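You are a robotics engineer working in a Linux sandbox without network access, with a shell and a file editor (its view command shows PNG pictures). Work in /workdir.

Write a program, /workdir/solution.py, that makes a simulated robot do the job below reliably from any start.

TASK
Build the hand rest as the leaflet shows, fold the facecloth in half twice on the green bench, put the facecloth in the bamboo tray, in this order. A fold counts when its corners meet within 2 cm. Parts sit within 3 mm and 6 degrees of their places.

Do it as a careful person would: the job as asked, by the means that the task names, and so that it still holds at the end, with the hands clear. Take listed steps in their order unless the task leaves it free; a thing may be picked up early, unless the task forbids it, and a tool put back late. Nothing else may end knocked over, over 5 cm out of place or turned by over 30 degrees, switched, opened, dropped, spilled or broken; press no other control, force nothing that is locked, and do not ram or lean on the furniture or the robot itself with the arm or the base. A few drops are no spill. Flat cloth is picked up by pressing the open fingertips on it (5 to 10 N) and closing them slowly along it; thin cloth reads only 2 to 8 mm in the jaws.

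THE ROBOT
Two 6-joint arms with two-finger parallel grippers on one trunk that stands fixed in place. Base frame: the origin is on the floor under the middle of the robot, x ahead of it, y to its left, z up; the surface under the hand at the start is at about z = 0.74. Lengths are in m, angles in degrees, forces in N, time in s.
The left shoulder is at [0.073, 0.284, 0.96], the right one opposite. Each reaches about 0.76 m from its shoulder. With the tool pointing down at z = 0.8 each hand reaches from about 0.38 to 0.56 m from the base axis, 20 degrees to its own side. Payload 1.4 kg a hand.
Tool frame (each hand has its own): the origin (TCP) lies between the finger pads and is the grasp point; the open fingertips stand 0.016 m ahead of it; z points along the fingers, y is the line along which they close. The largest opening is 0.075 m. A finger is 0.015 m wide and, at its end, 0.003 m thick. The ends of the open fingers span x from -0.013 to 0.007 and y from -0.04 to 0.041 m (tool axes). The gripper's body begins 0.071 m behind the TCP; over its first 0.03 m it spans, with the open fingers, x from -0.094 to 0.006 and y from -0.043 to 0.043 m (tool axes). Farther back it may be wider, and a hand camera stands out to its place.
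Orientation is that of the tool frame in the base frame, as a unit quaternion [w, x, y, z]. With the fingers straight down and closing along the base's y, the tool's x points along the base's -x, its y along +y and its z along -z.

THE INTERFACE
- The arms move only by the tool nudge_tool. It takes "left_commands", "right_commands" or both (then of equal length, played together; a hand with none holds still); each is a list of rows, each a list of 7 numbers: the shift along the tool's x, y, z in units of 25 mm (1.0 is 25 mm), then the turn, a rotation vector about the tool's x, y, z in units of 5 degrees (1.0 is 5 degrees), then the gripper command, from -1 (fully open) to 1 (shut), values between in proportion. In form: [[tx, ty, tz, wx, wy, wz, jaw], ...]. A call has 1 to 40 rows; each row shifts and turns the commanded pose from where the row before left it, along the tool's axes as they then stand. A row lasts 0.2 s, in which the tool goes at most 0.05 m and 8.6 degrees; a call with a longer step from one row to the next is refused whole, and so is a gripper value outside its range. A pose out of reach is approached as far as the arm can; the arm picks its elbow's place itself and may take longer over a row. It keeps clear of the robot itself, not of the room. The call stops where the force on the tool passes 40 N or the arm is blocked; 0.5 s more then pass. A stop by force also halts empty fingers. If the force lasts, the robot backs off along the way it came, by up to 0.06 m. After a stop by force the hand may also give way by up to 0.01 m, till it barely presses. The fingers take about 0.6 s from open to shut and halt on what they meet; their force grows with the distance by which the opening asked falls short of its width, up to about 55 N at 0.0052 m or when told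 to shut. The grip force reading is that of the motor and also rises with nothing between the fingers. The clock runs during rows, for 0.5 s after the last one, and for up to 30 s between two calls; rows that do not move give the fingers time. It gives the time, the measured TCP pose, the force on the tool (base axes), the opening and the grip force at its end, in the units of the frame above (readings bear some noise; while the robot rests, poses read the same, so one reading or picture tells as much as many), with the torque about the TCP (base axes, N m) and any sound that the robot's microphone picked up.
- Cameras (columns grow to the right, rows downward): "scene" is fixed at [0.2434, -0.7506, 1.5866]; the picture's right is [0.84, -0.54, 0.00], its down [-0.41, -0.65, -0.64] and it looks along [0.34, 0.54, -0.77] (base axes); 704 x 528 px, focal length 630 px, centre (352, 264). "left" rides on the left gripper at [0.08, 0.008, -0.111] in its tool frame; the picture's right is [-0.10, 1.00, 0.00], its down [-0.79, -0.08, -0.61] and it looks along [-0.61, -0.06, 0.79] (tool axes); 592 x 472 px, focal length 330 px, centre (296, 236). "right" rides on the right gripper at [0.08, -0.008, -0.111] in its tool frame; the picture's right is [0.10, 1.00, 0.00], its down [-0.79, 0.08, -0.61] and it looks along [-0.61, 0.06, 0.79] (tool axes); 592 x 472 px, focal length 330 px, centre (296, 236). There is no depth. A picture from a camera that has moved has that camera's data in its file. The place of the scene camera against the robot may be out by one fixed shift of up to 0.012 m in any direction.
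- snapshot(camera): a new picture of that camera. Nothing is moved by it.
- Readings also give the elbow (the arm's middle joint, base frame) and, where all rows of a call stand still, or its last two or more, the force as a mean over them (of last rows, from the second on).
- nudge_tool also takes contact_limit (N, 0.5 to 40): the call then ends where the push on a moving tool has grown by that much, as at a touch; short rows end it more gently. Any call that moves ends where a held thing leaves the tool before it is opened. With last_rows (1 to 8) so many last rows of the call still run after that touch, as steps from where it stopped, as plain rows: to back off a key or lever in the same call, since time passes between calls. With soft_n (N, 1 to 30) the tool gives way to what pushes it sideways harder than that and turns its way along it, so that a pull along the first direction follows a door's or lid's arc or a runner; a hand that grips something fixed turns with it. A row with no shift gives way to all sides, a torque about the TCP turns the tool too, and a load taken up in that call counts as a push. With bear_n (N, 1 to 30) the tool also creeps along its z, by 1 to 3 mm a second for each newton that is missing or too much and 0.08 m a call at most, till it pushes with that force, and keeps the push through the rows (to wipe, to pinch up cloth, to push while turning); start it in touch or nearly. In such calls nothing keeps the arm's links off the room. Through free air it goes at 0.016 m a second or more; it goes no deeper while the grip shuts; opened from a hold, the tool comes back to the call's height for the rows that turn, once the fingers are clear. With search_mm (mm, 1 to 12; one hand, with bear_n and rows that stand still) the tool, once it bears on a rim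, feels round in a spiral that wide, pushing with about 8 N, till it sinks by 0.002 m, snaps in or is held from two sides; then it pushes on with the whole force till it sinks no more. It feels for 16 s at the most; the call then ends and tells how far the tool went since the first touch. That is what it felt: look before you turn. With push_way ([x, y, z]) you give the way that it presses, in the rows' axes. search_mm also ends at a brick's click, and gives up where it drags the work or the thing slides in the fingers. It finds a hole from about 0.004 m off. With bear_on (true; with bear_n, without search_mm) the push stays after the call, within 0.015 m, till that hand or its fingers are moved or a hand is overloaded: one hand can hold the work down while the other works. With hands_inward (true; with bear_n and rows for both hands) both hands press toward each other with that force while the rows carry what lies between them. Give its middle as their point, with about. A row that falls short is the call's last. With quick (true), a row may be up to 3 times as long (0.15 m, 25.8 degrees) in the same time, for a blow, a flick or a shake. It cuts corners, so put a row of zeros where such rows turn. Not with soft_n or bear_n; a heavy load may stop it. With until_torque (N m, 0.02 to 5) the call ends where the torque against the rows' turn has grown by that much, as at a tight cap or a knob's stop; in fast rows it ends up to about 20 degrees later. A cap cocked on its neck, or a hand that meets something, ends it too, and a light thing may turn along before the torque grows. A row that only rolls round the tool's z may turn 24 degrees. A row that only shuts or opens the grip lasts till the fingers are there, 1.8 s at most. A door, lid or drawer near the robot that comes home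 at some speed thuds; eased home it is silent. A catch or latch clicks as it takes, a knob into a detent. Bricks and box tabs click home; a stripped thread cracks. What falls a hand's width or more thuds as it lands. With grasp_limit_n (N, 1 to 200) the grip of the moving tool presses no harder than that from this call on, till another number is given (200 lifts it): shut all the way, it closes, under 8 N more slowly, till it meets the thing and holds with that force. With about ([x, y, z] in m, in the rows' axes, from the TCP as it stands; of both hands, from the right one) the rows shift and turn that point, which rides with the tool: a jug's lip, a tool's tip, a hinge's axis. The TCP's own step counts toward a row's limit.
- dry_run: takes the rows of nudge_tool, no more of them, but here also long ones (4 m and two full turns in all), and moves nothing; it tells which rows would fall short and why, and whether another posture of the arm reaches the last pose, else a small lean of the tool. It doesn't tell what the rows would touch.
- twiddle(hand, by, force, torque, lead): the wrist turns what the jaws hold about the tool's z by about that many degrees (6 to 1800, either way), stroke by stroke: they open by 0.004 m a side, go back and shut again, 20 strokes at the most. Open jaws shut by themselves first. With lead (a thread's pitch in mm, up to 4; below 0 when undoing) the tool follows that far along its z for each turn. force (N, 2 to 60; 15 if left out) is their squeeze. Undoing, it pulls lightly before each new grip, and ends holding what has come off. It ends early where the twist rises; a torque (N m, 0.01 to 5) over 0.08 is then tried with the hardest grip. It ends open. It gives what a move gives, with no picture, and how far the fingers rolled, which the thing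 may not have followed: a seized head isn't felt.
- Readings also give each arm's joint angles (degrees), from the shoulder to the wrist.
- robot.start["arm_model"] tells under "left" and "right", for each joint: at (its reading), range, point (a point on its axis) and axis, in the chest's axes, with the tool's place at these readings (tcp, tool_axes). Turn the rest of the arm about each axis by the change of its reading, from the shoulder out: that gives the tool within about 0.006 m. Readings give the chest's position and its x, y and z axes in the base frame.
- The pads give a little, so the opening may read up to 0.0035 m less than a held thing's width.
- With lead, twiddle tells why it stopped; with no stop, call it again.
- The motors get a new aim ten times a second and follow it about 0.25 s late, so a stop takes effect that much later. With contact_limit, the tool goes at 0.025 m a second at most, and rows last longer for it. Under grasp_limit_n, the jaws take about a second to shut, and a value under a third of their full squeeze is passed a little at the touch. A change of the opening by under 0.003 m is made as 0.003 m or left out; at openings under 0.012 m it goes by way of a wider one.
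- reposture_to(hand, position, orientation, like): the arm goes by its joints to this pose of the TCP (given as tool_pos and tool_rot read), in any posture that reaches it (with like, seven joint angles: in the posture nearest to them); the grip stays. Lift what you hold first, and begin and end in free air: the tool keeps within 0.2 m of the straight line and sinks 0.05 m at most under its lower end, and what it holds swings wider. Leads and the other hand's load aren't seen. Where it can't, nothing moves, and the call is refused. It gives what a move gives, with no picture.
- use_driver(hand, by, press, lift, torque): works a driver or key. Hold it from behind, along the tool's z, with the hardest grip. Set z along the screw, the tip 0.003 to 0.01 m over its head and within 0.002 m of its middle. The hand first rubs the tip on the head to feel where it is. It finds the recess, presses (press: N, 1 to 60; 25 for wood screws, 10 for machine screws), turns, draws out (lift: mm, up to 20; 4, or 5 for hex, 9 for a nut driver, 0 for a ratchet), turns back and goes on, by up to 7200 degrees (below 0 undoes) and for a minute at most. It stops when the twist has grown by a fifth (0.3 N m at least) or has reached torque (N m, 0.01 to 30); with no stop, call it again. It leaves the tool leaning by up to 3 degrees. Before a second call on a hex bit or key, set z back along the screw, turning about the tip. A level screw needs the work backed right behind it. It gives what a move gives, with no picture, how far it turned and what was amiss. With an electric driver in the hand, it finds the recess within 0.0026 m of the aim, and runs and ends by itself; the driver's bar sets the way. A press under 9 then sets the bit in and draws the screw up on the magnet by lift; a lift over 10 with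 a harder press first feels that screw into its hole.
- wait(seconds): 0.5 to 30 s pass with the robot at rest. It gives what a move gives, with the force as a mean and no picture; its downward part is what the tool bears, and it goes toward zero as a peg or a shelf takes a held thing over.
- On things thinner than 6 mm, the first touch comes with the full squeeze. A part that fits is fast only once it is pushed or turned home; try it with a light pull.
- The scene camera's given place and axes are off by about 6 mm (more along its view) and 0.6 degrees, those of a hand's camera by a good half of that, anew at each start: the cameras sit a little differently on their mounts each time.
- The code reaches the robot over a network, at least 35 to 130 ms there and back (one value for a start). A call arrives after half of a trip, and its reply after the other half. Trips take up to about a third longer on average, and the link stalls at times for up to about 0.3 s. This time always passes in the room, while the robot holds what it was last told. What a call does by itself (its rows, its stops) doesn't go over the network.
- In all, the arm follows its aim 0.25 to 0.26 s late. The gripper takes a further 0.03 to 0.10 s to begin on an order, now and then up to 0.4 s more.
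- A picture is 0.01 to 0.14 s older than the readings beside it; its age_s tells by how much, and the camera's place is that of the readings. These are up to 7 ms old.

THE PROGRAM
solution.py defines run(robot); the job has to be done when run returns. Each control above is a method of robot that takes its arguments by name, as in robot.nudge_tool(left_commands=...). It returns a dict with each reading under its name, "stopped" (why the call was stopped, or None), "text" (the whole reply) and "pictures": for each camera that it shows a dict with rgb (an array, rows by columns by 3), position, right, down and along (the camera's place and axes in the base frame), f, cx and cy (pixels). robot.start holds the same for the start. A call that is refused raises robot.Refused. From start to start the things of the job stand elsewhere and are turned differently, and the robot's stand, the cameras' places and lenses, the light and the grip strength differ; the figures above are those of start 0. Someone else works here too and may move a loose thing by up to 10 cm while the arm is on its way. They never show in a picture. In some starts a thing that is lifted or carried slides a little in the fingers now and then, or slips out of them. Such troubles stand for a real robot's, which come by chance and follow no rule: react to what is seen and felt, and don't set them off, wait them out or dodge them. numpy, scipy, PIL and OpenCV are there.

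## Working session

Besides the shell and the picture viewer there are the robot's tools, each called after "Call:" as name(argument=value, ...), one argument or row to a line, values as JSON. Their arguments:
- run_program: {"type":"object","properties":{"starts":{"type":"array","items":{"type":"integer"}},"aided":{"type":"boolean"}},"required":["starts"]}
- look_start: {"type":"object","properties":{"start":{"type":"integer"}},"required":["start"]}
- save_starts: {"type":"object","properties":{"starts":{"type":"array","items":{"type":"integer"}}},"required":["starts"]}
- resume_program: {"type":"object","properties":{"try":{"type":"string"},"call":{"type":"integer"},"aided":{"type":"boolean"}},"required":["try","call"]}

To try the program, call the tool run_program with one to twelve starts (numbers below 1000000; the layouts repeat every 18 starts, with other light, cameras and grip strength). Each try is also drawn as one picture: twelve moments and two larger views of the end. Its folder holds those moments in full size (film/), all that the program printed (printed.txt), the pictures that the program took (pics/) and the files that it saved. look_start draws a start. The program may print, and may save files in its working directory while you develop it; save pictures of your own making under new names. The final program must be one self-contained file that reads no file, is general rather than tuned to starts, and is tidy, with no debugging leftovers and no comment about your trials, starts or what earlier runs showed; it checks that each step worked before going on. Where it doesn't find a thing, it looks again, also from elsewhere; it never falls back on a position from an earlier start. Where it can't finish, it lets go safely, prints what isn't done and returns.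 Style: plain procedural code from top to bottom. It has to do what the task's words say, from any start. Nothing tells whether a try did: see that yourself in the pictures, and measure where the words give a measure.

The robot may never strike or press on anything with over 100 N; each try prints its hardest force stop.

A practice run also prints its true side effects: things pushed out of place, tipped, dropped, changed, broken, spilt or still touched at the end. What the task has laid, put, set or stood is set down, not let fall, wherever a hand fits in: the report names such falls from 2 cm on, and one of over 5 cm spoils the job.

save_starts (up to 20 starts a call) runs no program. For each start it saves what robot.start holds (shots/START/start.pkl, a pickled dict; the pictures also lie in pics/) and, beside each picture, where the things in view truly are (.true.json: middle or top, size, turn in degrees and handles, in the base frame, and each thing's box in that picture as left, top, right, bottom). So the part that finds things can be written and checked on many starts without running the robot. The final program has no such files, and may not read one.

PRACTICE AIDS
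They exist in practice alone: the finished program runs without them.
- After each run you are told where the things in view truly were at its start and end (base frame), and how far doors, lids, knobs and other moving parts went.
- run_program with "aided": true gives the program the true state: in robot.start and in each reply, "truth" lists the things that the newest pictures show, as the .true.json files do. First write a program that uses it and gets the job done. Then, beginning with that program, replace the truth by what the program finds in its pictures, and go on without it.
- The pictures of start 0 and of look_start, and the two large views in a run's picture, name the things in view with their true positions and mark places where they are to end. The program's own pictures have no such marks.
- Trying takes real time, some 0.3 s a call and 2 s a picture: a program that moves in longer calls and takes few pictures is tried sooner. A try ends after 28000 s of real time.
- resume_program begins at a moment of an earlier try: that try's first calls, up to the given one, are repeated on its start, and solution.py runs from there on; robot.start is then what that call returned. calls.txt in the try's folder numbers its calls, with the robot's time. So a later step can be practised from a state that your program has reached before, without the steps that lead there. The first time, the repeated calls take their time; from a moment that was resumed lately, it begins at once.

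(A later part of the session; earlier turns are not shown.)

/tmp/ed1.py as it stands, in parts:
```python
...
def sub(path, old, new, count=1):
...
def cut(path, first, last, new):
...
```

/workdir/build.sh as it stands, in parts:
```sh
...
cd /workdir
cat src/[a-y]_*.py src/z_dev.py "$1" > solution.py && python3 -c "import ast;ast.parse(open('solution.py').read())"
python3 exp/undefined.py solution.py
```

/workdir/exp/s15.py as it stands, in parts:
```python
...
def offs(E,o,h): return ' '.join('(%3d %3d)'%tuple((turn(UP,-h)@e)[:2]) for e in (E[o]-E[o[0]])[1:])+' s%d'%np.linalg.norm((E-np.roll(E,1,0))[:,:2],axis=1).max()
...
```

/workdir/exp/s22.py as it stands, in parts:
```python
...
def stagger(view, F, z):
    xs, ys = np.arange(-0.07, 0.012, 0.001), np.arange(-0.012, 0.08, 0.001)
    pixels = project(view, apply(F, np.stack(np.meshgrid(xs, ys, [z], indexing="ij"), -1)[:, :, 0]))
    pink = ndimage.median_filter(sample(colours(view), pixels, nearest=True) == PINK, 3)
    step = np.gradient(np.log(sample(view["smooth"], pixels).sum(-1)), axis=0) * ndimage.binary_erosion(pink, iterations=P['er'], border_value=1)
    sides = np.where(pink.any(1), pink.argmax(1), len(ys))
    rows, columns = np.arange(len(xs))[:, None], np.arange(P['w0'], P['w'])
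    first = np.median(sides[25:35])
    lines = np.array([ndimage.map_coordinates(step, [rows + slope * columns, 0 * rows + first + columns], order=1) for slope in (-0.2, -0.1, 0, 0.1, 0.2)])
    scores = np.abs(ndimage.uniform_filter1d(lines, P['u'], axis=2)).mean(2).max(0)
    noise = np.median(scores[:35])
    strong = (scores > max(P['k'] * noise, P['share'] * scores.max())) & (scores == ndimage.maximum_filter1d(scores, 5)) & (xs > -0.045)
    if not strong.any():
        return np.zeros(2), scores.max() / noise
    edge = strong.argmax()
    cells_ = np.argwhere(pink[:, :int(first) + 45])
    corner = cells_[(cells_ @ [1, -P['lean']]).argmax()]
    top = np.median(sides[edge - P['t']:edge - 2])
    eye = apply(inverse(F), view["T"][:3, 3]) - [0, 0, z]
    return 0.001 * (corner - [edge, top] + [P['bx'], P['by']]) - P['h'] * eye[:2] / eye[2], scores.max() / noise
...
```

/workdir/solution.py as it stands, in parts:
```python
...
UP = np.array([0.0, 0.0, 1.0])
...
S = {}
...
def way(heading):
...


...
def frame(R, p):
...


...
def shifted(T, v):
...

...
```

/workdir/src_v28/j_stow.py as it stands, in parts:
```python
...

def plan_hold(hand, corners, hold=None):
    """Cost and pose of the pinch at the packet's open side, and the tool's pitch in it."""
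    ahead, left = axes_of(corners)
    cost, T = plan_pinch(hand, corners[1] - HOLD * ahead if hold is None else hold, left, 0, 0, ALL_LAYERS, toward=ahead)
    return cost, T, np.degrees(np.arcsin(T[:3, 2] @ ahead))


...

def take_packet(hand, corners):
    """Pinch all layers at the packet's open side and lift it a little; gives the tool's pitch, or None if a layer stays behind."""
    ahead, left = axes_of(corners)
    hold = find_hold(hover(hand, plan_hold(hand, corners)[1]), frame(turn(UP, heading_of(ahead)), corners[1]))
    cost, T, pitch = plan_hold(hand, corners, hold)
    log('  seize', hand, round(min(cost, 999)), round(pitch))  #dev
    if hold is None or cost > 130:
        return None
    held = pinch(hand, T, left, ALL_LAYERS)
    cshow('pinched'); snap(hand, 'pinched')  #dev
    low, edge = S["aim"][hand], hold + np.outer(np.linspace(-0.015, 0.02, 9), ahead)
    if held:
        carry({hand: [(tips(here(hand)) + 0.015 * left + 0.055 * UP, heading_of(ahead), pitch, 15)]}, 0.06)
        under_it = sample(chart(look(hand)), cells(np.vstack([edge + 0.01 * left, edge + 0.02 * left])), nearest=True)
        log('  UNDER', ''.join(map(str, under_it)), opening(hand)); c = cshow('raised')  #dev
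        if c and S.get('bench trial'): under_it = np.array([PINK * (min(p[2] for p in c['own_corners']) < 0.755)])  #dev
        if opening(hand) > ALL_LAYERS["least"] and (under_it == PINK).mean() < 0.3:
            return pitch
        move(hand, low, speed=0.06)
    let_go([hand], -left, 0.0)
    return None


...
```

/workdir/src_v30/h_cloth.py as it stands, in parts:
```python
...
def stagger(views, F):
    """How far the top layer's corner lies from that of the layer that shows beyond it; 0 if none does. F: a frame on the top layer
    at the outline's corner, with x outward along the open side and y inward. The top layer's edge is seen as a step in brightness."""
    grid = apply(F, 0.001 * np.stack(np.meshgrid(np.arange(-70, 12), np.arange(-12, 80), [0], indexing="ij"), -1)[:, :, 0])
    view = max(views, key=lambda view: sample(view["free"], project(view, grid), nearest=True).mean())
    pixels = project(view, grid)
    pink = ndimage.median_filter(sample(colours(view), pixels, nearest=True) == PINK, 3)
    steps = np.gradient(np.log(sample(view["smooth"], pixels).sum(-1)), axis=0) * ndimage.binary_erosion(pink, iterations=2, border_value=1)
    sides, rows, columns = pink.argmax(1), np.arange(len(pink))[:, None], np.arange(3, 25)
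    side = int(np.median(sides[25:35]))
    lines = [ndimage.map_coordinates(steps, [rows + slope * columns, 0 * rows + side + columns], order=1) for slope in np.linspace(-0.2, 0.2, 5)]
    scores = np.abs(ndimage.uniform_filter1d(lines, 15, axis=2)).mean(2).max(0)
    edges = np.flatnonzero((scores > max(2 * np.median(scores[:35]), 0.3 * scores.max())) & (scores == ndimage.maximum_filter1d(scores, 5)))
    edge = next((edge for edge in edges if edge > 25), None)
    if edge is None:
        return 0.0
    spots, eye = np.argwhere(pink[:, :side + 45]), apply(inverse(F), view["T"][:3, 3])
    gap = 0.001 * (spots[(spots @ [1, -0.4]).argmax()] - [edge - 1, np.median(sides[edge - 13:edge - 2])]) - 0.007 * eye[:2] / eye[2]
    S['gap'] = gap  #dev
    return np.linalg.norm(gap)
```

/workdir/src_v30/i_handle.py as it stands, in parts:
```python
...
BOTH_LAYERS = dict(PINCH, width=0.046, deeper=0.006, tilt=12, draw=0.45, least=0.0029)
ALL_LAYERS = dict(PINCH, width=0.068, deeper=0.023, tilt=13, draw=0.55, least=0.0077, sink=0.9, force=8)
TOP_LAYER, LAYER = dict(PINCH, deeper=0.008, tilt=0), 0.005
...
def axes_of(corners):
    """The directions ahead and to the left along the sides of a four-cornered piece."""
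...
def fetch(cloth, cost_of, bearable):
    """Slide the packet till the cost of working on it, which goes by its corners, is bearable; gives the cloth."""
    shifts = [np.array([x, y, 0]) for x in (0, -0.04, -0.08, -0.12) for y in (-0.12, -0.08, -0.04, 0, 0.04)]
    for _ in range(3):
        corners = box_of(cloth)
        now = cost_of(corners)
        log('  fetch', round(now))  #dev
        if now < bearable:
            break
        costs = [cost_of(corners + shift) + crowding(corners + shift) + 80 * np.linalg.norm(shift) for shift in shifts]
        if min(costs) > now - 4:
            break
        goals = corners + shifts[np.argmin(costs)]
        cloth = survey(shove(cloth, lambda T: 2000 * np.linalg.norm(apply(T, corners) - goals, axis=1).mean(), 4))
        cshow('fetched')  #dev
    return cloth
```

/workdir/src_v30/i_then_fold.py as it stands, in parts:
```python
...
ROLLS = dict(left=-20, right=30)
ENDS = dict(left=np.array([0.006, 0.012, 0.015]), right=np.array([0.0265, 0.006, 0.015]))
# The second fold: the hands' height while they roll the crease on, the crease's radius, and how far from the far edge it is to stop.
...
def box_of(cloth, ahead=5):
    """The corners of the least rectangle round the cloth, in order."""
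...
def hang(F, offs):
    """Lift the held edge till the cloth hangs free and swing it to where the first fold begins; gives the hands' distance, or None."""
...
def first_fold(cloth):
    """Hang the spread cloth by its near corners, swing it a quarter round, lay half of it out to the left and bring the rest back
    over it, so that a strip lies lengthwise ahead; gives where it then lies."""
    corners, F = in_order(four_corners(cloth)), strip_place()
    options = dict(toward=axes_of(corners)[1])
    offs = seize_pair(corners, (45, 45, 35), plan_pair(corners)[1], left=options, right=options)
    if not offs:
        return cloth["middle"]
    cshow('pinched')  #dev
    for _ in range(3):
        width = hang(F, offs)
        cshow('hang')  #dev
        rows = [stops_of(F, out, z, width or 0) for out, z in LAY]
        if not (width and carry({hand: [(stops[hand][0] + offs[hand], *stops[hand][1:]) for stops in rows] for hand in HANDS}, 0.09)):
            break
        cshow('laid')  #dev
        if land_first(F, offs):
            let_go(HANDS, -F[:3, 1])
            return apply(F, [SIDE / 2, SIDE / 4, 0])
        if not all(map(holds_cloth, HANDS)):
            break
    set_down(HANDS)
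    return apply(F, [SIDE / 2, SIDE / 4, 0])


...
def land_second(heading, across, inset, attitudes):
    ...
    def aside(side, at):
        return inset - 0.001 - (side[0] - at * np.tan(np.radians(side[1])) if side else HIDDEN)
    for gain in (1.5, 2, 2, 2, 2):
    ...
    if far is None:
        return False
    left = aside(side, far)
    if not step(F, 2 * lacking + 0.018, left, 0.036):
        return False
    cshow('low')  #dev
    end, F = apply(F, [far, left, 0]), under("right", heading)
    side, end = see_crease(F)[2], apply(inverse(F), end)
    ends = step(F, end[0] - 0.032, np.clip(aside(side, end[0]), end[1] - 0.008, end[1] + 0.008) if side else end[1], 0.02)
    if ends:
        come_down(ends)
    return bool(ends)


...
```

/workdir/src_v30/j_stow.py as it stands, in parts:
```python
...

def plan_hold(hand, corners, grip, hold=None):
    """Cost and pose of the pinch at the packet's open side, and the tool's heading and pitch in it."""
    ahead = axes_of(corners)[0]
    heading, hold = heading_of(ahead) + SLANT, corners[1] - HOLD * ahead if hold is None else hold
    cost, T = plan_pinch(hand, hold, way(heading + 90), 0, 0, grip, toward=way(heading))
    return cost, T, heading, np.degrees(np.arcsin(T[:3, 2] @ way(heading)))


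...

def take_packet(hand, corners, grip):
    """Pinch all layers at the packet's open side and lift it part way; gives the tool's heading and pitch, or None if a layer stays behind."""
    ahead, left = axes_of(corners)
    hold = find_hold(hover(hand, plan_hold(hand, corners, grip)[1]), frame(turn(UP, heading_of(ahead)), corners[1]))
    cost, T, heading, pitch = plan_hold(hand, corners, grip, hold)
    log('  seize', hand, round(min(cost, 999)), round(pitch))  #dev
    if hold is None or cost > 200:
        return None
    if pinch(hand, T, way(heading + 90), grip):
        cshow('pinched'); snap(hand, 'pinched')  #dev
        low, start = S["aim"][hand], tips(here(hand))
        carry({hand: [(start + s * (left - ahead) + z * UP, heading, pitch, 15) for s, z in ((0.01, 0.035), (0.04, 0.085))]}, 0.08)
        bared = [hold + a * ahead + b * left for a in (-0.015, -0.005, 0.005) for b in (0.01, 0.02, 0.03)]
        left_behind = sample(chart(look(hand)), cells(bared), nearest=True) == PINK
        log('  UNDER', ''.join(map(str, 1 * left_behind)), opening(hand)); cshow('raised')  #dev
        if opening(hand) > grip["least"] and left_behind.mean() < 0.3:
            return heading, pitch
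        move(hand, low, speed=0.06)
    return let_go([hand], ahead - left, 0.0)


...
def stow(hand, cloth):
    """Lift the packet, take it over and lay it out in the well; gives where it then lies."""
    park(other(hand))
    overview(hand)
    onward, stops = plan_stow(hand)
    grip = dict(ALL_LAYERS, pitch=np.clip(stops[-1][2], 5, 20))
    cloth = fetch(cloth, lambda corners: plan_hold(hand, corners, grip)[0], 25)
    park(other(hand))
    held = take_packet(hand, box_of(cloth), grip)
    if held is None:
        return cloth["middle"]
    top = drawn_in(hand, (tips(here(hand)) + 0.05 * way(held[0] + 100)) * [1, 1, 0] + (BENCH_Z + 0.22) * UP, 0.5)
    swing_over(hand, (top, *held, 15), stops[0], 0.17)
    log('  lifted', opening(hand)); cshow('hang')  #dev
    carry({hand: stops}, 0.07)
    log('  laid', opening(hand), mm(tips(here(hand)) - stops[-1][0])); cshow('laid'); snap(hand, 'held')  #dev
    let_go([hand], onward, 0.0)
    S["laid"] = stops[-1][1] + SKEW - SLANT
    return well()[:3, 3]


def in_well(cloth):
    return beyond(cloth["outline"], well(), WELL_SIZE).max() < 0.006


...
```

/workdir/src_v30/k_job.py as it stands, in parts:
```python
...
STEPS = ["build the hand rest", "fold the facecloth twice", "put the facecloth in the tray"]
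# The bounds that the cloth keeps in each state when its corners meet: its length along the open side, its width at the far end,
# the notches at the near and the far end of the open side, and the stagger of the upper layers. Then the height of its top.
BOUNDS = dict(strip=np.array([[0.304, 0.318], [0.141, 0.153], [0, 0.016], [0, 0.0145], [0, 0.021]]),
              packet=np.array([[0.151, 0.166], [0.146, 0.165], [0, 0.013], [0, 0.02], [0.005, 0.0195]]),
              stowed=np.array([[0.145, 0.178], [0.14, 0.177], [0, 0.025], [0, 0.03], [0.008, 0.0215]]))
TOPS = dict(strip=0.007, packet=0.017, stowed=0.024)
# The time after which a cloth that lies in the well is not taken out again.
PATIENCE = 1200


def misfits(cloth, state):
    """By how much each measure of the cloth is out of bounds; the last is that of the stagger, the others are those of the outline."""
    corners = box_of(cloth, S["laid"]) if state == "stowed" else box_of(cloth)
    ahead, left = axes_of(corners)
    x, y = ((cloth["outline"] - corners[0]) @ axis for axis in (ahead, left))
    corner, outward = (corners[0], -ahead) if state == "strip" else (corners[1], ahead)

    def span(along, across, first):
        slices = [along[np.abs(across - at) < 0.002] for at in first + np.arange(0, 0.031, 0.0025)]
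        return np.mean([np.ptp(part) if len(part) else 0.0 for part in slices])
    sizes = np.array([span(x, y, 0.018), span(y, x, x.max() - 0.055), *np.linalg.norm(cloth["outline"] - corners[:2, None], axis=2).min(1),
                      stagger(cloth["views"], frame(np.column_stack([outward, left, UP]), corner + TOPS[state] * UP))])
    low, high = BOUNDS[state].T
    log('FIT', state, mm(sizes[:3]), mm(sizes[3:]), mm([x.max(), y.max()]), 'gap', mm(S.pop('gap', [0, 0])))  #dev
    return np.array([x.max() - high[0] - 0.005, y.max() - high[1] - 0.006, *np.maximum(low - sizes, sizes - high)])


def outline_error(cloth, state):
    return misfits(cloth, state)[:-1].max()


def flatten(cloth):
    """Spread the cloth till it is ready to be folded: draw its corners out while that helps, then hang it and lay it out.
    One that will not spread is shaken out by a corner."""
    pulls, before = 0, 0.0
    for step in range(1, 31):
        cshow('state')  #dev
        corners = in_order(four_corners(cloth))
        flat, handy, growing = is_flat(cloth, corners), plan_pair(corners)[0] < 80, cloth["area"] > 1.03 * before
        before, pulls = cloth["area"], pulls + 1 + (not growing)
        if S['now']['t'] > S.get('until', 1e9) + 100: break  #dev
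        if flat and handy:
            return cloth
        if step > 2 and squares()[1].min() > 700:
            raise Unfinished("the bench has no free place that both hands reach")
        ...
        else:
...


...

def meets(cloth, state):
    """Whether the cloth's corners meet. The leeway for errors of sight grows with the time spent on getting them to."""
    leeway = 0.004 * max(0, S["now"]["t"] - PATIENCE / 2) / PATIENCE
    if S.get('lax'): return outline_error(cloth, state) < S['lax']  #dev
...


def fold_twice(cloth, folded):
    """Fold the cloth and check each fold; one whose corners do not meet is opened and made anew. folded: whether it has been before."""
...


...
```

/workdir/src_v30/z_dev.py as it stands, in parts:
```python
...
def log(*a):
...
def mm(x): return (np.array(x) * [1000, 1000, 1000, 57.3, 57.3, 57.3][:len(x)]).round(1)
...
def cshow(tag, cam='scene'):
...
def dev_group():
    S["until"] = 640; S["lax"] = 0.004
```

```bash
cd /workdir && python3 - <<'E'
exec(open('/tmp/ed1.py').read())
h='src/h_cloth.py'
sub(h,'''"""How far the top layer's corner lies from that of the layer that shows beyond it; 0 if none does. F: a frame on the top layer
    at the outline's corner, with x outward along the open side and y inward. The top layer's edge is seen as a step in brightness."""''',
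'''"""The shift from the top layer's corner to that of the layer that shows beyond it, or zero if none does, in the frame F:
    on the top layer at the outline's corner, with x outward along the open side and y inward. The edge shows as a step in brightness."""''')
sub(h,'''        return 0.0
    spots, eye''','''        return np.zeros(2)
    spots, eye''')
sub(h,'    gap = 0.001 * (spots','    return 0.001 * (spots')
sub(h,'''    S['gap'] = gap  #dev
    return np.linalg.norm(gap)
''','')
k='src/k_job.py'
cut(k,'# The bounds that the cloth keeps','def flatten(cloth):','''# The bounds that the cloth keeps in each state when its corners meet: its length along the open side, its width at the far end,
# the notches at the near and the far end of the open side, and the stagger of the upper layers, lengthwise and in all.
BOUNDS = dict(strip=[(0.304, 0.318), (0.141, 0.153), (0, 0.016), (0, 0.0145), (0.005, 1), (0, 0.0215)],
              packet=[(0.151, 0.167), (0.142, 0.162), (0, 0.014), (0, 0.024), (0.005, 1), (0, 0.0205)],
              stowed=[(0.15, 0.175), (0.14, 0.168), (0, 0.022), (0, 0.025), (0.01, 1), (0, 0.0215)])
TOPS = dict(strip=0.007, packet=0.017, stowed=0.024)
# The time after which a cloth that lies in the well is not taken out again.
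PATIENCE = 1250


def misfits(cloth, state):
    """By how much each measure of the cloth is out of bounds; the last two are those of the stagger, the others those of the outline."""
    corners = box_of(cloth, S["laid"]) if state == "stowed" else box_of(cloth)
    ahead, left = axes_of(corners)
    x, y = ((cloth["outline"] - corners[0]) @ axis for axis in (ahead, left))
    corner, outward = (corners[0], -ahead) if state == "strip" else (corners[1], ahead)
    shift = stagger(cloth["views"], frame(np.column_stack([outward, left, UP]), corner + TOPS[state] * UP))

    def span(along, across, first):
        slices = [along[np.abs(across - at) < 0.002] for at in first + np.arange(0, 0.031, 0.0025)]
        return np.mean([np.ptp(part) if len(part) else 0.0 for part in slices])
    notches = np.linalg.norm(cloth["outline"] - corners[:2, None], axis=2).min(1)
    sizes = np.array([span(x, y, 0.018), span(y, x, x.max() - 0.055), *notches, shift[0], np.linalg.norm(shift)])
    low, high = np.transpose(BOUNDS[state])
    if abs(x.max() - low[0]) < 0.05: log('FIT', state, mm(sizes[:3]), mm(sizes[[3, 5]]), mm([x.max(), y.max()]), 'gap', mm(shift))  #dev
    return np.array([x.max() - high[0] - 0.005, y.max() - high[1] - 0.006, *np.maximum(low - sizes, sizes - high)])


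def outline_error(cloth, state):
    return misfits(cloth, state)[:-2].max()


def meets(cloth, state):
    """Whether the cloth's corners meet. The leeway for errors of sight grows with the time spent on getting them to."""
    return misfits(cloth, state).max() < 0.002 * (S["now"]["t"] / PATIENCE) ** 4


''')
cut(k,'def meets(cloth, state):\n    """Whether the cloth\'s corners meet. The leeway for errors of sight grows with the time spent on getting them to."""\n    leeway','def fold_twice','')
sub('src/z_dev.py','S["until"] = 640; S["lax"] = 0.004','S["until"] = 1000')
j='src/j_stow.py'
sub(j,'''    grip = dict(ALL_LAYERS, pitch=np.clip(stops[-1][2], 5, 20))
    cloth = fetch(cloth, lambda corners: plan_hold(hand, corners, grip)[0], 25)''','''    cloth = fetch(cloth, lambda corners: plan_hold(hand, corners)[0], 8)''')
sub(j,'take_packet(hand, box_of(cloth), grip)','take_packet(hand, box_of(cloth))')
sub(j,'def plan_hold(hand, corners, grip, hold=None):','def plan_hold(hand, corners, hold=None):')
sub(j,'0, 0, grip, toward=way(heading))','0, 0, ALL_LAYERS, toward=way(heading))')
sub(j,'def take_packet(hand, corners, grip):','def take_packet(hand, corners):')
sub(j,'plan_hold(hand, corners, grip)[1]','plan_hold(hand, corners)[1]')
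sub(j,'plan_hold(hand, corners, grip, hold)','plan_hold(hand, corners, hold)')
sub(j,'way(heading + 90), grip):','way(heading + 90), ALL_LAYERS):')
sub(j,'grip["least"] and left_behind','ALL_LAYERS["least"] and left_behind')
sub(j,'WELL_SIZE).max() < 0.006','WELL_SIZE).max() < 0.009')
i='src/i_handle.py'
sub(i,'tilt=13, draw=0.55','tilt=13, pitch=10, draw=0.55')
sub(i,'+ 80 * np.linalg.norm(shift) for shift in shifts]','+ 40 * np.linalg.norm(shift) for shift in shifts]')
f='src/i_then_fold.py'
sub(f,'right=np.array([0.0265, 0.006, 0.015])','right=np.array([0.0265, 0.008, 0.015])')
sub(f,'return inset - 0.001 - (side','return inset + 0.001 - (side')
sub(f,'end[0] - 0.032','end[0] - 0.036')
sub(f,'''    cshow('pinched')  #dev
    for _ in range(3):
        width = hang(F, offs)''','''    cshow('pinched')  #dev
    F = shifted(F, offs["right"] * [-1, 0, 0])
    for _ in range(3):
        width = hang(F, offs)''')
E
./build.sh exp/none.py; grep -c "def meets" solution.py; python3 exp/k63.py 2>&1 | cut -c1-160 | grep -A3 "^==" | grep -v "stage\|crease" | head -40
```

```text
1
== land
--
== meets
FIT strip [306.8 148.    4.5] [ 4.1 13.5] [309.5 150.7] gap [13.5  1.2]
-> True
== second
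  seize right 31 [2.5 3.8]
  touched right [ -0.1  -0.1 -29.9] 8.0
  shut right [ 19.9   1.  -32.7] [0, 0, np.float64(8.0)] 0.0035
--
== meets
FIT packet [159.7 158.4   8.8] [11.7 14.3] [164.  160.6] gap [13.3  5.4]
-> True
== stow
  stow right [485, 17, 85, 43] [-92.  25.  15.]
  fetch 20
shove 179 -> 42 50 left [0.46 0.01] [ 0.39 -0.03]
--
== close
--
== meets
FIT stowed [158.2 157.3   9.9] [17.1 24.3] [161.7 169.4] gap [23.7  5.2]
-> (np.False_, np.True_)
```

```bash
cd /workdir && cp -r src src_v31
```

```text
(no output)
```

Call:
run_program(
  starts=[216,217,219,220,221,223,224,226,227,228,229,230],
  aided=true,
)

```text
start 216: the program ran to its end; ended at 1182 s after 676 calls; force stops 0; side effects: none; picture: runs/070_start216/film.png
truly, at the start (base frame, m): walnut bridge middle [0.446, -0.419, 0.756], turned 155.0 degrees; brass leg middle [0.553, -0.315, 0.782], turned -26.0 degrees; brass leg middle [0.472, -0.275, 0.782], turned -26.0 degrees; wrist cushion middle [0.531, -0.375, 0.759], turned 152.0 degrees; wrist cushion middle [0.429, -0.325, 0.759], turned 156.0 degrees; facecloth middle [0.479, 0.192, 0.755], its own corners [[0.428, 0.248, 0.743], [0.363, 0.136, 0.752], [0.596, 0.139, 0.743], [0.561, 0.337, 0.746]], 48% lying open; green bench top [0.577, -0.053, 0.74], turned -90.0 degrees; bamboo tray top [0.471, -0.369, 0.747], turned 154.0 degrees; bamboo tray middle [0.457, -0.397, 0.751], turned 154.0 degrees
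truly, at the end (base frame, m): walnut bridge middle [0.408, -0.497, 0.816], turned 154.0 degrees; brass leg middle [0.346, -0.466, 0.782], turned -92.0 degrees; brass leg middle [0.471, -0.527, 0.782], turned 28.0 degrees; wrist cushion middle [0.361, -0.474, 0.832], turned 154.0 degrees; wrist cushion middle [0.453, -0.52, 0.832], turned 154.0 degrees; facecloth middle [0.473, -0.371, 0.759], its own corners [[0.374, -0.388, 0.766], [0.378, -0.405, 0.754], [0.383, -0.405, 0.75], [0.391, -0.388, 0.75]], 27% lying open; green bench top [0.577, -0.053, 0.74], turned -90.0 degrees; bamboo tray top [0.471, -0.369, 0.747], turned 154.0 degrees; bamboo tray middle [0.457, -0.397, 0.751], turned 154.0 degrees

start 217: the program ran to its end; ended at 1123 s after 942 calls; force stops 4, the hardest at 40 N; side effects: hand towel is still touched; picture: runs/070_start217/film.png
truly, at the start (base frame, m): walnut bridge middle [0.42, -0.159, 0.756], turned 22.0 degrees; brass leg middle [0.424, -0.308, 0.782], turned -159.0 degrees; brass leg middle [0.508, -0.276, 0.782], turned -159.0 degrees; wrist cushion middle [0.394, -0.251, 0.759], turned 19.0 degrees; wrist cushion middle [0.501, -0.21, 0.759], turned 23.0 degrees; facecloth middle [0.492, 0.267, 0.756], its own corners [[0.464, 0.291, 0.743], [0.378, 0.243, 0.75], [0.595, 0.233, 0.743], [0.546, 0.401, 0.745]], 43% lying open; green bench top [0.527, 0.047, 0.74], turned -90.0 degrees; bamboo tray top [0.44, -0.211, 0.747], turned 21.0 degrees; bamboo tray middle [0.429, -0.182, 0.751], turned 21.0 degrees
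truly, at the end (base frame, m): walnut bridge middle [0.388, -0.079, 0.816], turned 21.0 degrees; brass leg middle [0.323, -0.104, 0.782], turned 131.0 degrees; brass leg middle [0.454, -0.053, 0.782], turned 173.0 degrees; wrist cushion middle [0.34, -0.097, 0.832], turned 21.0 degrees; wrist cushion middle [0.435, -0.06, 0.832], turned 21.0 degrees; facecloth middle [0.477, 0.266, 0.744], its own corners [[0.317, 0.394, 0.743], [0.613, 0.415, 0.747], [0.639, 0.173, 0.765], [0.361, 0.102, 0.742]], 94% lying open; green bench top [0.527, 0.047, 0.74], turned -90.0 degrees; bamboo tray top [0.44, -0.211, 0.747], turned 21.0 degrees; hand rest leaflet middle [0.754, -0.126, 0.873], turned -86.0 degrees; bamboo tray middle [0.429, -0.182, 0.751], turned 21.0 degrees
Not done: fold the facecloth twice, put the facecloth in the tray (the facecloth would not lie flat).

start 219: the program ran to its end; ended at 1126 s after 671 calls; force stops 0; side effects: none; picture: runs/070_start219/film.png
truly, at the start (base frame, m): walnut bridge middle [0.46, -0.277, 0.756], turned 173.0 degrees; brass leg middle [0.528, -0.144, 0.782], turned -8.0 degrees; brass leg middle [0.439, -0.132, 0.782], turned -8.0 degrees; wrist cushion middle [0.526, -0.209, 0.759], turned 170.0 degrees; wrist cushion middle [0.413, -0.193, 0.759], turned 174.0 degrees; facecloth middle [0.455, 0.153, 0.756], its own corners [[0.399, 0.205, 0.743], [0.347, 0.086, 0.753], [0.584, 0.103, 0.743], [0.496, 0.302, 0.746]], 45% lying open; green bench top [0.528, -0.003, 0.74], turned -90.0 degrees; bamboo tray top [0.467, -0.222, 0.747], turned 172.0 degrees; bamboo tray middle [0.463, -0.252, 0.751], turned 172.0 degrees
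truly, at the end (base frame, m): walnut bridge middle [0.448, -0.362, 0.816], turned 172.0 degrees; brass leg middle [0.379, -0.353, 0.782], turned -51.0 degrees; wrist cushion middle [0.397, -0.356, 0.832], turned 172.0 degrees; wrist cushion middle [0.498, -0.37, 0.832], turned 172.0 degrees; facecloth middle [0.522, 0.072, 0.752], its own corners [[0.424, -0.064, 0.743], [0.516, -0.056, 0.743], [0.524, 0.219, 0.743], [0.493, 0.219, 0.747]], 48% lying open; green bench top [0.528, -0.003, 0.74], turned -90.0 degrees; bamboo tray top [0.467, -0.222, 0.747], turned 172.0 degrees; bamboo tray middle [0.463, -0.252, 0.751], turned 172.0 degrees
truly, parts that move: light switch rocker turns from -7 (shut) to 7 (open) degrees: 7 at the start, 7 to 7 on the way, 7 at the end
Not done: fold the facecloth twice, put the facecloth in the tray (the facecloth would not lie flat).

start 220: the program ran to its end; ended at 324 s after 163 calls; force stops 0; side effects: none; picture: runs/070_start220/film.png
truly, at the start (base frame, m): walnut bridge middle [0.353, -0.201, 0.756], turned 8.0 degrees; brass leg middle [0.321, -0.347, 0.782], turned -173.0 degrees; brass leg middle [0.41, -0.337, 0.782], turned -173.0 degrees; wrist cushion middle [0.306, -0.285, 0.759], turned 5.0 degrees; wrist cushion middle [0.419, -0.271, 0.759], turned 9.0 degrees; facecloth middle [0.444, 0.223, 0.755], its own corners [[0.404, 0.282, 0.743], [0.324, 0.183, 0.752], [0.549, 0.159, 0.743], [0.55, 0.353, 0.746]], 48% lying open; green bench top [0.527, 0.047, 0.74], turned -90.0 degrees; bamboo tray top [0.36, -0.257, 0.747], turned 7.0 degrees; bamboo tray middle [0.356, -0.226, 0.751], turned 7.0 degrees
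truly, at the end (base frame, m): walnut bridge middle [0.353, -0.201, 0.756], turned 8.0 degrees; brass leg middle [0.321, -0.347, 0.782], turned -173.0 degrees; brass leg middle [0.41, -0.337, 0.782], turned -173.0 degrees; wrist cushion middle [0.306, -0.285, 0.759], turned 5.0 degrees; wrist cushion middle [0.419, -0.271, 0.759], turned 9.0 degrees; facecloth middle [0.444, 0.223, 0.755], its own corners [[0.404, 0.282, 0.743], [0.324, 0.183, 0.752], [0.549, 0.159, 0.743], [0.55, 0.353, 0.746]], 48% lying open; green bench top [0.527, 0.047, 0.74], turned -90.0 degrees; bamboo tray top [0.36, -0.257, 0.747], turned 7.0 degrees; bamboo tray middle [0.356, -0.226, 0.751], turned 7.0 degrees
Not done: build the hand rest, fold the facecloth twice, put the facecloth in the tray (the hand rest is not complete).

start 221: the program ran to its end; ended at 1053 s after 623 calls; force stops 0; side effects: none; picture: runs/070_start221/film.png
truly, at the start (base frame, m): walnut bridge middle [0.429, -0.225, 0.756], turned -25.0 degrees; brass leg middle [0.322, -0.329, 0.782], turned 154.0 degrees; brass leg middle [0.403, -0.369, 0.782], turned 154.0 degrees; wrist cushion middle [0.344, -0.269, 0.759], turned -28.0 degrees; wrist cushion middle [0.446, -0.319, 0.759], turned -24.0 degrees; facecloth middle [0.455, 0.301, 0.755], its own corners [[0.412, 0.362, 0.743], [0.335, 0.263, 0.753], [0.56, 0.239, 0.743], [0.562, 0.43, 0.746]], 49% lying open; green bench top [0.577, 0.097, 0.74], turned -90.0 degrees; bamboo tray top [0.404, -0.275, 0.747], turned -26.0 degrees; bamboo tray middle [0.417, -0.247, 0.751], turned -26.0 degrees
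truly, at the end (base frame, m): walnut bridge middle [0.466, -0.148, 0.816], turned -26.0 degrees; brass leg middle [0.403, -0.117, 0.782], turned -165.0 degrees; brass leg middle [0.529, -0.178, 0.782], turned 155.0 degrees; wrist cushion middle [0.42, -0.125, 0.832], turned -26.0 degrees; wrist cushion middle [0.511, -0.17, 0.832], turned -26.0 degrees; facecloth middle [0.474, 0.186, 0.752], its own corners [[0.529, 0.12, 0.762], [0.533, 0.111, 0.743], [0.543, 0.113, 0.747], [0.547, 0.117, 0.76]], 28% lying open; green bench top [0.577, 0.097, 0.74], turned -90.0 degrees; bamboo tray top [0.404, -0.275, 0.747], turned -26.0 degrees; bamboo tray middle [0.417, -0.247, 0.751], turned -26.0 degrees
Not done: fold the facecloth twice, put the facecloth in the tray (the folds did not come out right).

start 223: the program ran to its end; ended at 1128 s after 685 calls; force stops 0; side effects: none; picture: runs/070_start223/film.png
truly, at the start (base frame, m): walnut bridge middle [0.403, -0.263, 0.756], turned -132.0 degrees; brass leg middle [0.334, -0.13, 0.782], turned 47.0 degrees; brass leg middle [0.273, -0.196, 0.782], turned 47.0 degrees; wrist cushion middle [0.386, -0.169, 0.759], turned -135.0 degrees; wrist cushion middle [0.308, -0.252, 0.759], turned -131.0 degrees; facecloth middle [0.491, 0.147, 0.755], its own corners [[0.393, 0.201, 0.743], [0.39, 0.068, 0.754], [0.618, 0.127, 0.743], [0.521, 0.304, 0.745]], 50% lying open; green bench top [0.527, -0.053, 0.74], turned -90.0 degrees; bamboo tray top [0.362, -0.225, 0.747], turned -133.0 degrees; bamboo tray middle [0.384, -0.246, 0.751], turned -133.0 degrees; hand rest leaflet middle [0.725, -0.24, 0.873], turned -88.0 degrees
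truly, at the end (base frame, m): walnut bridge middle [0.465, -0.323, 0.816], turned -133.0 degrees; brass leg middle [0.417, -0.374, 0.782], turned 89.0 degrees; brass leg middle [0.513, -0.272, 0.782], turned 59.0 degrees; wrist cushion middle [0.43, -0.361, 0.832], turned -133.0 degrees; wrist cushion middle [0.5, -0.287, 0.832], turned -133.0 degrees; facecloth middle [0.381, -0.224, 0.759], its own corners [[0.392, -0.321, 0.76], [0.384, -0.323, 0.756], [0.366, -0.311, 0.75], [0.351, -0.322, 0.762]], 29% lying open; green bench top [0.527, -0.053, 0.74], turned -90.0 degrees; bamboo tray top [0.362, -0.225, 0.747], turned -133.0 degrees; bamboo tray middle [0.384, -0.246, 0.751], turned -133.0 degrees
truly, parts that move: light switch rocker turns from -7 (shut) to 7 (open) degrees: 7 at the start, 7 to 7 on the way, 7 at the end
Not done: put the facecloth in the tray (the facecloth is not in the well).

start 224: the program ran to its end; ended at 1153 s after 668 calls; force stops 0; side effects: none; picture: runs/070_start224/film.png
truly, at the start (base frame, m): walnut bridge middle [0.418, -0.187, 0.756], turned -96.0 degrees; brass leg middle [0.284, -0.12, 0.782], turned 83.0 degrees; brass leg middle [0.273, -0.209, 0.782], turned 83.0 degrees; wrist cushion middle [0.348, -0.121, 0.759], turned -99.0 degrees; wrist cushion middle [0.334, -0.234, 0.759], turned -95.0 degrees; facecloth middle [0.488, 0.209, 0.756], its own corners [[0.442, 0.292, 0.743], [0.362, 0.186, 0.757], [0.592, 0.112, 0.743], [0.598, 0.328, 0.746]], 47% lying open; green bench top [0.577, 0.047, 0.74], turned -90.0 degrees; bamboo tray top [0.362, -0.18, 0.747], turned -97.0 degrees; bamboo tray middle [0.393, -0.184, 0.751], turned -97.0 degrees
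truly, at the end (base frame, m): walnut bridge middle [0.503, -0.198, 0.816], turned -97.0 degrees; brass leg middle [0.494, -0.268, 0.782], turned 130.0 degrees; brass leg middle [0.512, -0.128, 0.782], turned 143.0 degrees; wrist cushion middle [0.497, -0.249, 0.832], turned -98.0 degrees; wrist cushion middle [0.51, -0.147, 0.832], turned -97.0 degrees; facecloth middle [0.474, 0.166, 0.747], its own corners [[0.627, 0.115, 0.75], [0.622, 0.118, 0.744], [0.333, 0.088, 0.743], [0.355, 0.064, 0.753]], 51% lying open; green bench top [0.577, 0.047, 0.74], turned -90.0 degrees; bamboo tray middle [0.393, -0.184, 0.751], turned -97.0 degrees
Not done: fold the facecloth twice, put the facecloth in the tray (the folds did not come out right).

start 226: the program ran to its end; ended at 1167 s after 645 calls; force stops 0; side effects: none; picture: runs/070_start226/film.png
truly, at the start (base frame, m): walnut bridge middle [0.435, -0.245, 0.756], turned 166.0 degrees; brass leg middle [0.521, -0.122, 0.782], turned -15.0 degrees; brass leg middle [0.434, -0.098, 0.782], turned -15.0 degrees; wrist cushion middle [0.511, -0.186, 0.759], turned 163.0 degrees; wrist cushion middle [0.401, -0.156, 0.759], turned 167.0 degrees; facecloth middle [0.57, 0.23, 0.756], its own corners [[0.535, 0.302, 0.743], [0.443, 0.211, 0.754], [0.668, 0.152, 0.743], [0.678, 0.354, 0.745]], 48% lying open; green bench top [0.627, -0.003, 0.74], turned -90.0 degrees; bamboo tray top [0.45, -0.191, 0.747], turned 165.0 degrees; bamboo tray middle [0.442, -0.221, 0.751], turned 165.0 degrees
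truly, at the end (base frame, m): walnut bridge middle [0.412, -0.328, 0.816], turned 165.0 degrees; brass leg middle [0.345, -0.31, 0.782], turned -75.0 degrees; brass leg middle [0.48, -0.346, 0.782], turned 44.0 degrees; wrist cushion middle [0.362, -0.315, 0.832], turned 165.0 degrees; wrist cushion middle [0.461, -0.342, 0.832], turned 165.0 degrees; facecloth middle [0.46, 0.138, 0.743], its own corners [[0.301, 0.006, 0.743], [0.329, 0.301, 0.743], [0.62, 0.268, 0.743], [0.592, -0.019, 0.752]], 100% lying open; green bench top [0.627, -0.003, 0.74], turned -90.0 degrees; bamboo tray top [0.45, -0.191, 0.747], turned 165.0 degrees; bamboo tray middle [0.442, -0.221, 0.751], turned 165.0 degrees
Not done: fold the facecloth twice, put the facecloth in the tray (the facecloth would not lie flat).

start 227: the program ran to its end; ended at 174 s after 116 calls; force stops 1, the hardest at 44 N; side effects: none; picture: runs/070_start227/film.png
truly, at the start (base frame, m): walnut bridge middle [0.304, -0.243, 0.756], turned 69.0 degrees; brass leg middle [0.417, -0.342, 0.782], turned -112.0 degrees; brass leg middle [0.45, -0.258, 0.782], turned -112.0 degrees; wrist cushion middle [0.355, -0.325, 0.759], turned 66.0 degrees; wrist cushion middle [0.397, -0.219, 0.759], turned 70.0 degrees; facecloth middle [0.372, 0.307, 0.755], its own corners [[0.302, 0.332, 0.743], [0.298, 0.205, 0.752], [0.494, 0.32, 0.743], [0.371, 0.47, 0.746]], 48% lying open; green bench top [0.477, 0.147, 0.74], turned -90.0 degrees; bamboo tray top [0.356, -0.264, 0.747], turned 68.0 degrees; bamboo tray middle [0.327, -0.253, 0.751], turned 68.0 degrees; hand rest leaflet middle [0.689, 0.003, 0.873], turned -95.0 degrees
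truly, at the end (base frame, m): walnut bridge middle [0.277, -0.23, 0.772], turned 69.0 degrees; brass leg middle [0.207, -0.25, 0.774], turned 112.0 degrees; brass leg middle [0.249, -0.147, 0.782], turned -111.0 degrees; wrist cushion middle [0.314, -0.308, 0.759], turned 73.0 degrees; wrist cushion middle [0.396, -0.219, 0.759], turned 71.0 degrees; facecloth middle [0.372, 0.307, 0.755], its own corners [[0.302, 0.332, 0.743], [0.298, 0.205, 0.752], [0.494, 0.32, 0.743], [0.371, 0.47, 0.746]], 48% lying open; green bench top [0.477, 0.147, 0.74], turned -90.0 degrees; bamboo tray top [0.355, -0.264, 0.747], turned 69.0 degrees; bamboo tray middle [0.327, -0.253, 0.751], turned 69.0 degrees
Not done: build the hand rest, fold the facecloth twice, put the facecloth in the tray (the hand rest is not complete).

start 228: the program ran to its end; ended at 1028 s after 591 calls; force stops 0; side effects: none; picture: runs/070_start228/film.png
truly, at the start (base frame, m): walnut bridge middle [0.535, -0.262, 0.756], turned 1.0 degrees; brass leg middle [0.486, -0.403, 0.782], turned -180.0 degrees; brass leg middle [0.576, -0.403, 0.782], turned -180.0 degrees; wrist cushion middle [0.478, -0.339, 0.759], turned -2.0 degrees; wrist cushion middle [0.592, -0.339, 0.759], turned 2.0 degrees; facecloth middle [0.592, 0.169, 0.756], its own corners [[0.55, 0.234, 0.743], [0.471, 0.131, 0.751], [0.702, 0.104, 0.743], [0.695, 0.296, 0.746]], 48% lying open; green bench top [0.627, -0.003, 0.74], turned -90.0 degrees; bamboo tray top [0.535, -0.318, 0.747], turned 0.0 degrees; bamboo tray middle [0.535, -0.287, 0.751], turned 0.0 degrees
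truly, at the end (base frame, m): walnut bridge middle [0.533, -0.176, 0.816], turned 1.0 degrees; brass leg middle [0.464, -0.177, 0.782], turned 90.0 degrees; brass leg middle [0.604, -0.175, 0.782], turned 149.0 degrees; wrist cushion middle [0.482, -0.176, 0.832], turned 1.0 degrees; wrist cushion middle [0.584, -0.175, 0.832], turned 1.0 degrees; facecloth middle [0.491, 0.12, 0.746], its own corners [[0.361, 0.045, 0.755], [0.34, 0.048, 0.751], [0.631, 0.063, 0.744], [0.652, 0.065, 0.747]], 52% lying open; green bench top [0.627, -0.003, 0.74], turned -90.0 degrees; bamboo tray top [0.535, -0.318, 0.747], turned 0.0 degrees; bamboo tray middle [0.535, -0.287, 0.751], turned 0.0 degrees
Not done: fold the facecloth twice, put the facecloth in the tray (the folds did not come out right).

start 229: the program ran to its end; ended at 1105 s after 631 calls; force stops 0; side effects: none; picture: runs/070_start229/film.png
truly, at the start (base frame, m): walnut bridge middle [0.37, -0.413, 0.756], turned -75.0 degrees; brass leg middle [0.221, -0.399, 0.782], turned 104.0 degrees; brass leg middle [0.242, -0.486, 0.782], turned 104.0 degrees; wrist cushion middle [0.281, -0.377, 0.759], turned -78.0 degrees; wrist cushion middle [0.308, -0.487, 0.759], turned -74.0 degrees; facecloth middle [0.428, 0.211, 0.756], its own corners [[0.361, 0.252, 0.743], [0.33, 0.128, 0.755], [0.55, 0.196, 0.743], [0.456, 0.372, 0.746]], 48% lying open; green bench top [0.528, -0.003, 0.74], turned -90.0 degrees; bamboo tray top [0.315, -0.427, 0.747], turned -76.0 degrees; bamboo tray middle [0.345, -0.42, 0.751], turned -76.0 degrees
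truly, at the end (base frame, m): walnut bridge middle [0.453, -0.392, 0.816], turned -76.0 degrees; brass leg middle [0.47, -0.461, 0.782], turned 90.0 degrees; brass leg middle [0.436, -0.325, 0.782], turned 59.0 degrees; wrist cushion middle [0.44, -0.343, 0.832], turned -76.0 degrees; wrist cushion middle [0.464, -0.441, 0.832], turned -76.0 degrees; facecloth middle [0.467, 0.08, 0.746], its own corners [[0.359, -0.033, 0.751], [0.634, 0.064, 0.748], [0.622, 0.059, 0.743], [0.345, -0.031, 0.743]], 53% lying open; green bench top [0.528, -0.003, 0.74], turned -90.0 degrees; bamboo tray top [0.315, -0.427, 0.747], turned -76.0 degrees; bamboo tray middle [0.345, -0.42, 0.751], turned -76.0 degrees
Not done: fold the facecloth twice, put the facecloth in the tray (the folds did not come out right).

start 230: the program ran to its end; ended at 1081 s after 637 calls; force stops 0; side effects: none; picture: runs/070_start230/film.png
truly, at the start (base frame, m): walnut bridge middle [0.494, -0.233, 0.756], turned 174.0 degrees; brass leg middle [0.559, -0.098, 0.782], turned -7.0 degrees; brass leg middle [0.47, -0.088, 0.782], turned -7.0 degrees; wrist cushion middle [0.559, -0.163, 0.759], turned 171.0 degrees; wrist cushion middle [0.446, -0.15, 0.759], turned 175.0 degrees; facecloth middle [0.527, 0.176, 0.755], its own corners [[0.461, 0.195, 0.743], [0.442, 0.087, 0.752], [0.649, 0.195, 0.743], [0.52, 0.343, 0.745]], 48% lying open; green bench top [0.627, -0.003, 0.74], turned -90.0 degrees; bamboo tray top [0.5, -0.177, 0.747], turned 173.0 degrees; bamboo tray middle [0.497, -0.208, 0.751], turned 173.0 degrees
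truly, at the end (base frame, m): walnut bridge middle [0.484, -0.318, 0.816], turned 173.0 degrees; brass leg middle [0.415, -0.311, 0.782], turned 99.0 degrees; brass leg middle [0.554, -0.326, 0.782], turned 158.0 degrees; wrist cushion middle [0.433, -0.313, 0.832], turned 173.0 degrees; wrist cushion middle [0.534, -0.324, 0.832], turned 173.0 degrees; facecloth middle [0.507, 0.077, 0.752], its own corners [[0.591, 0.037, 0.743], [0.6, 0.029, 0.747], [0.597, 0.035, 0.755], [0.567, 0.043, 0.78]], 27% lying open; green bench top [0.627, -0.003, 0.74], turned -90.0 degrees; bamboo tray top [0.5, -0.177, 0.747], turned 174.0 degrees; bamboo tray middle [0.497, -0.208, 0.751], turned 174.0 degrees
Not done: fold the facecloth twice, put the facecloth in the tray (the folds did not come out right).
```

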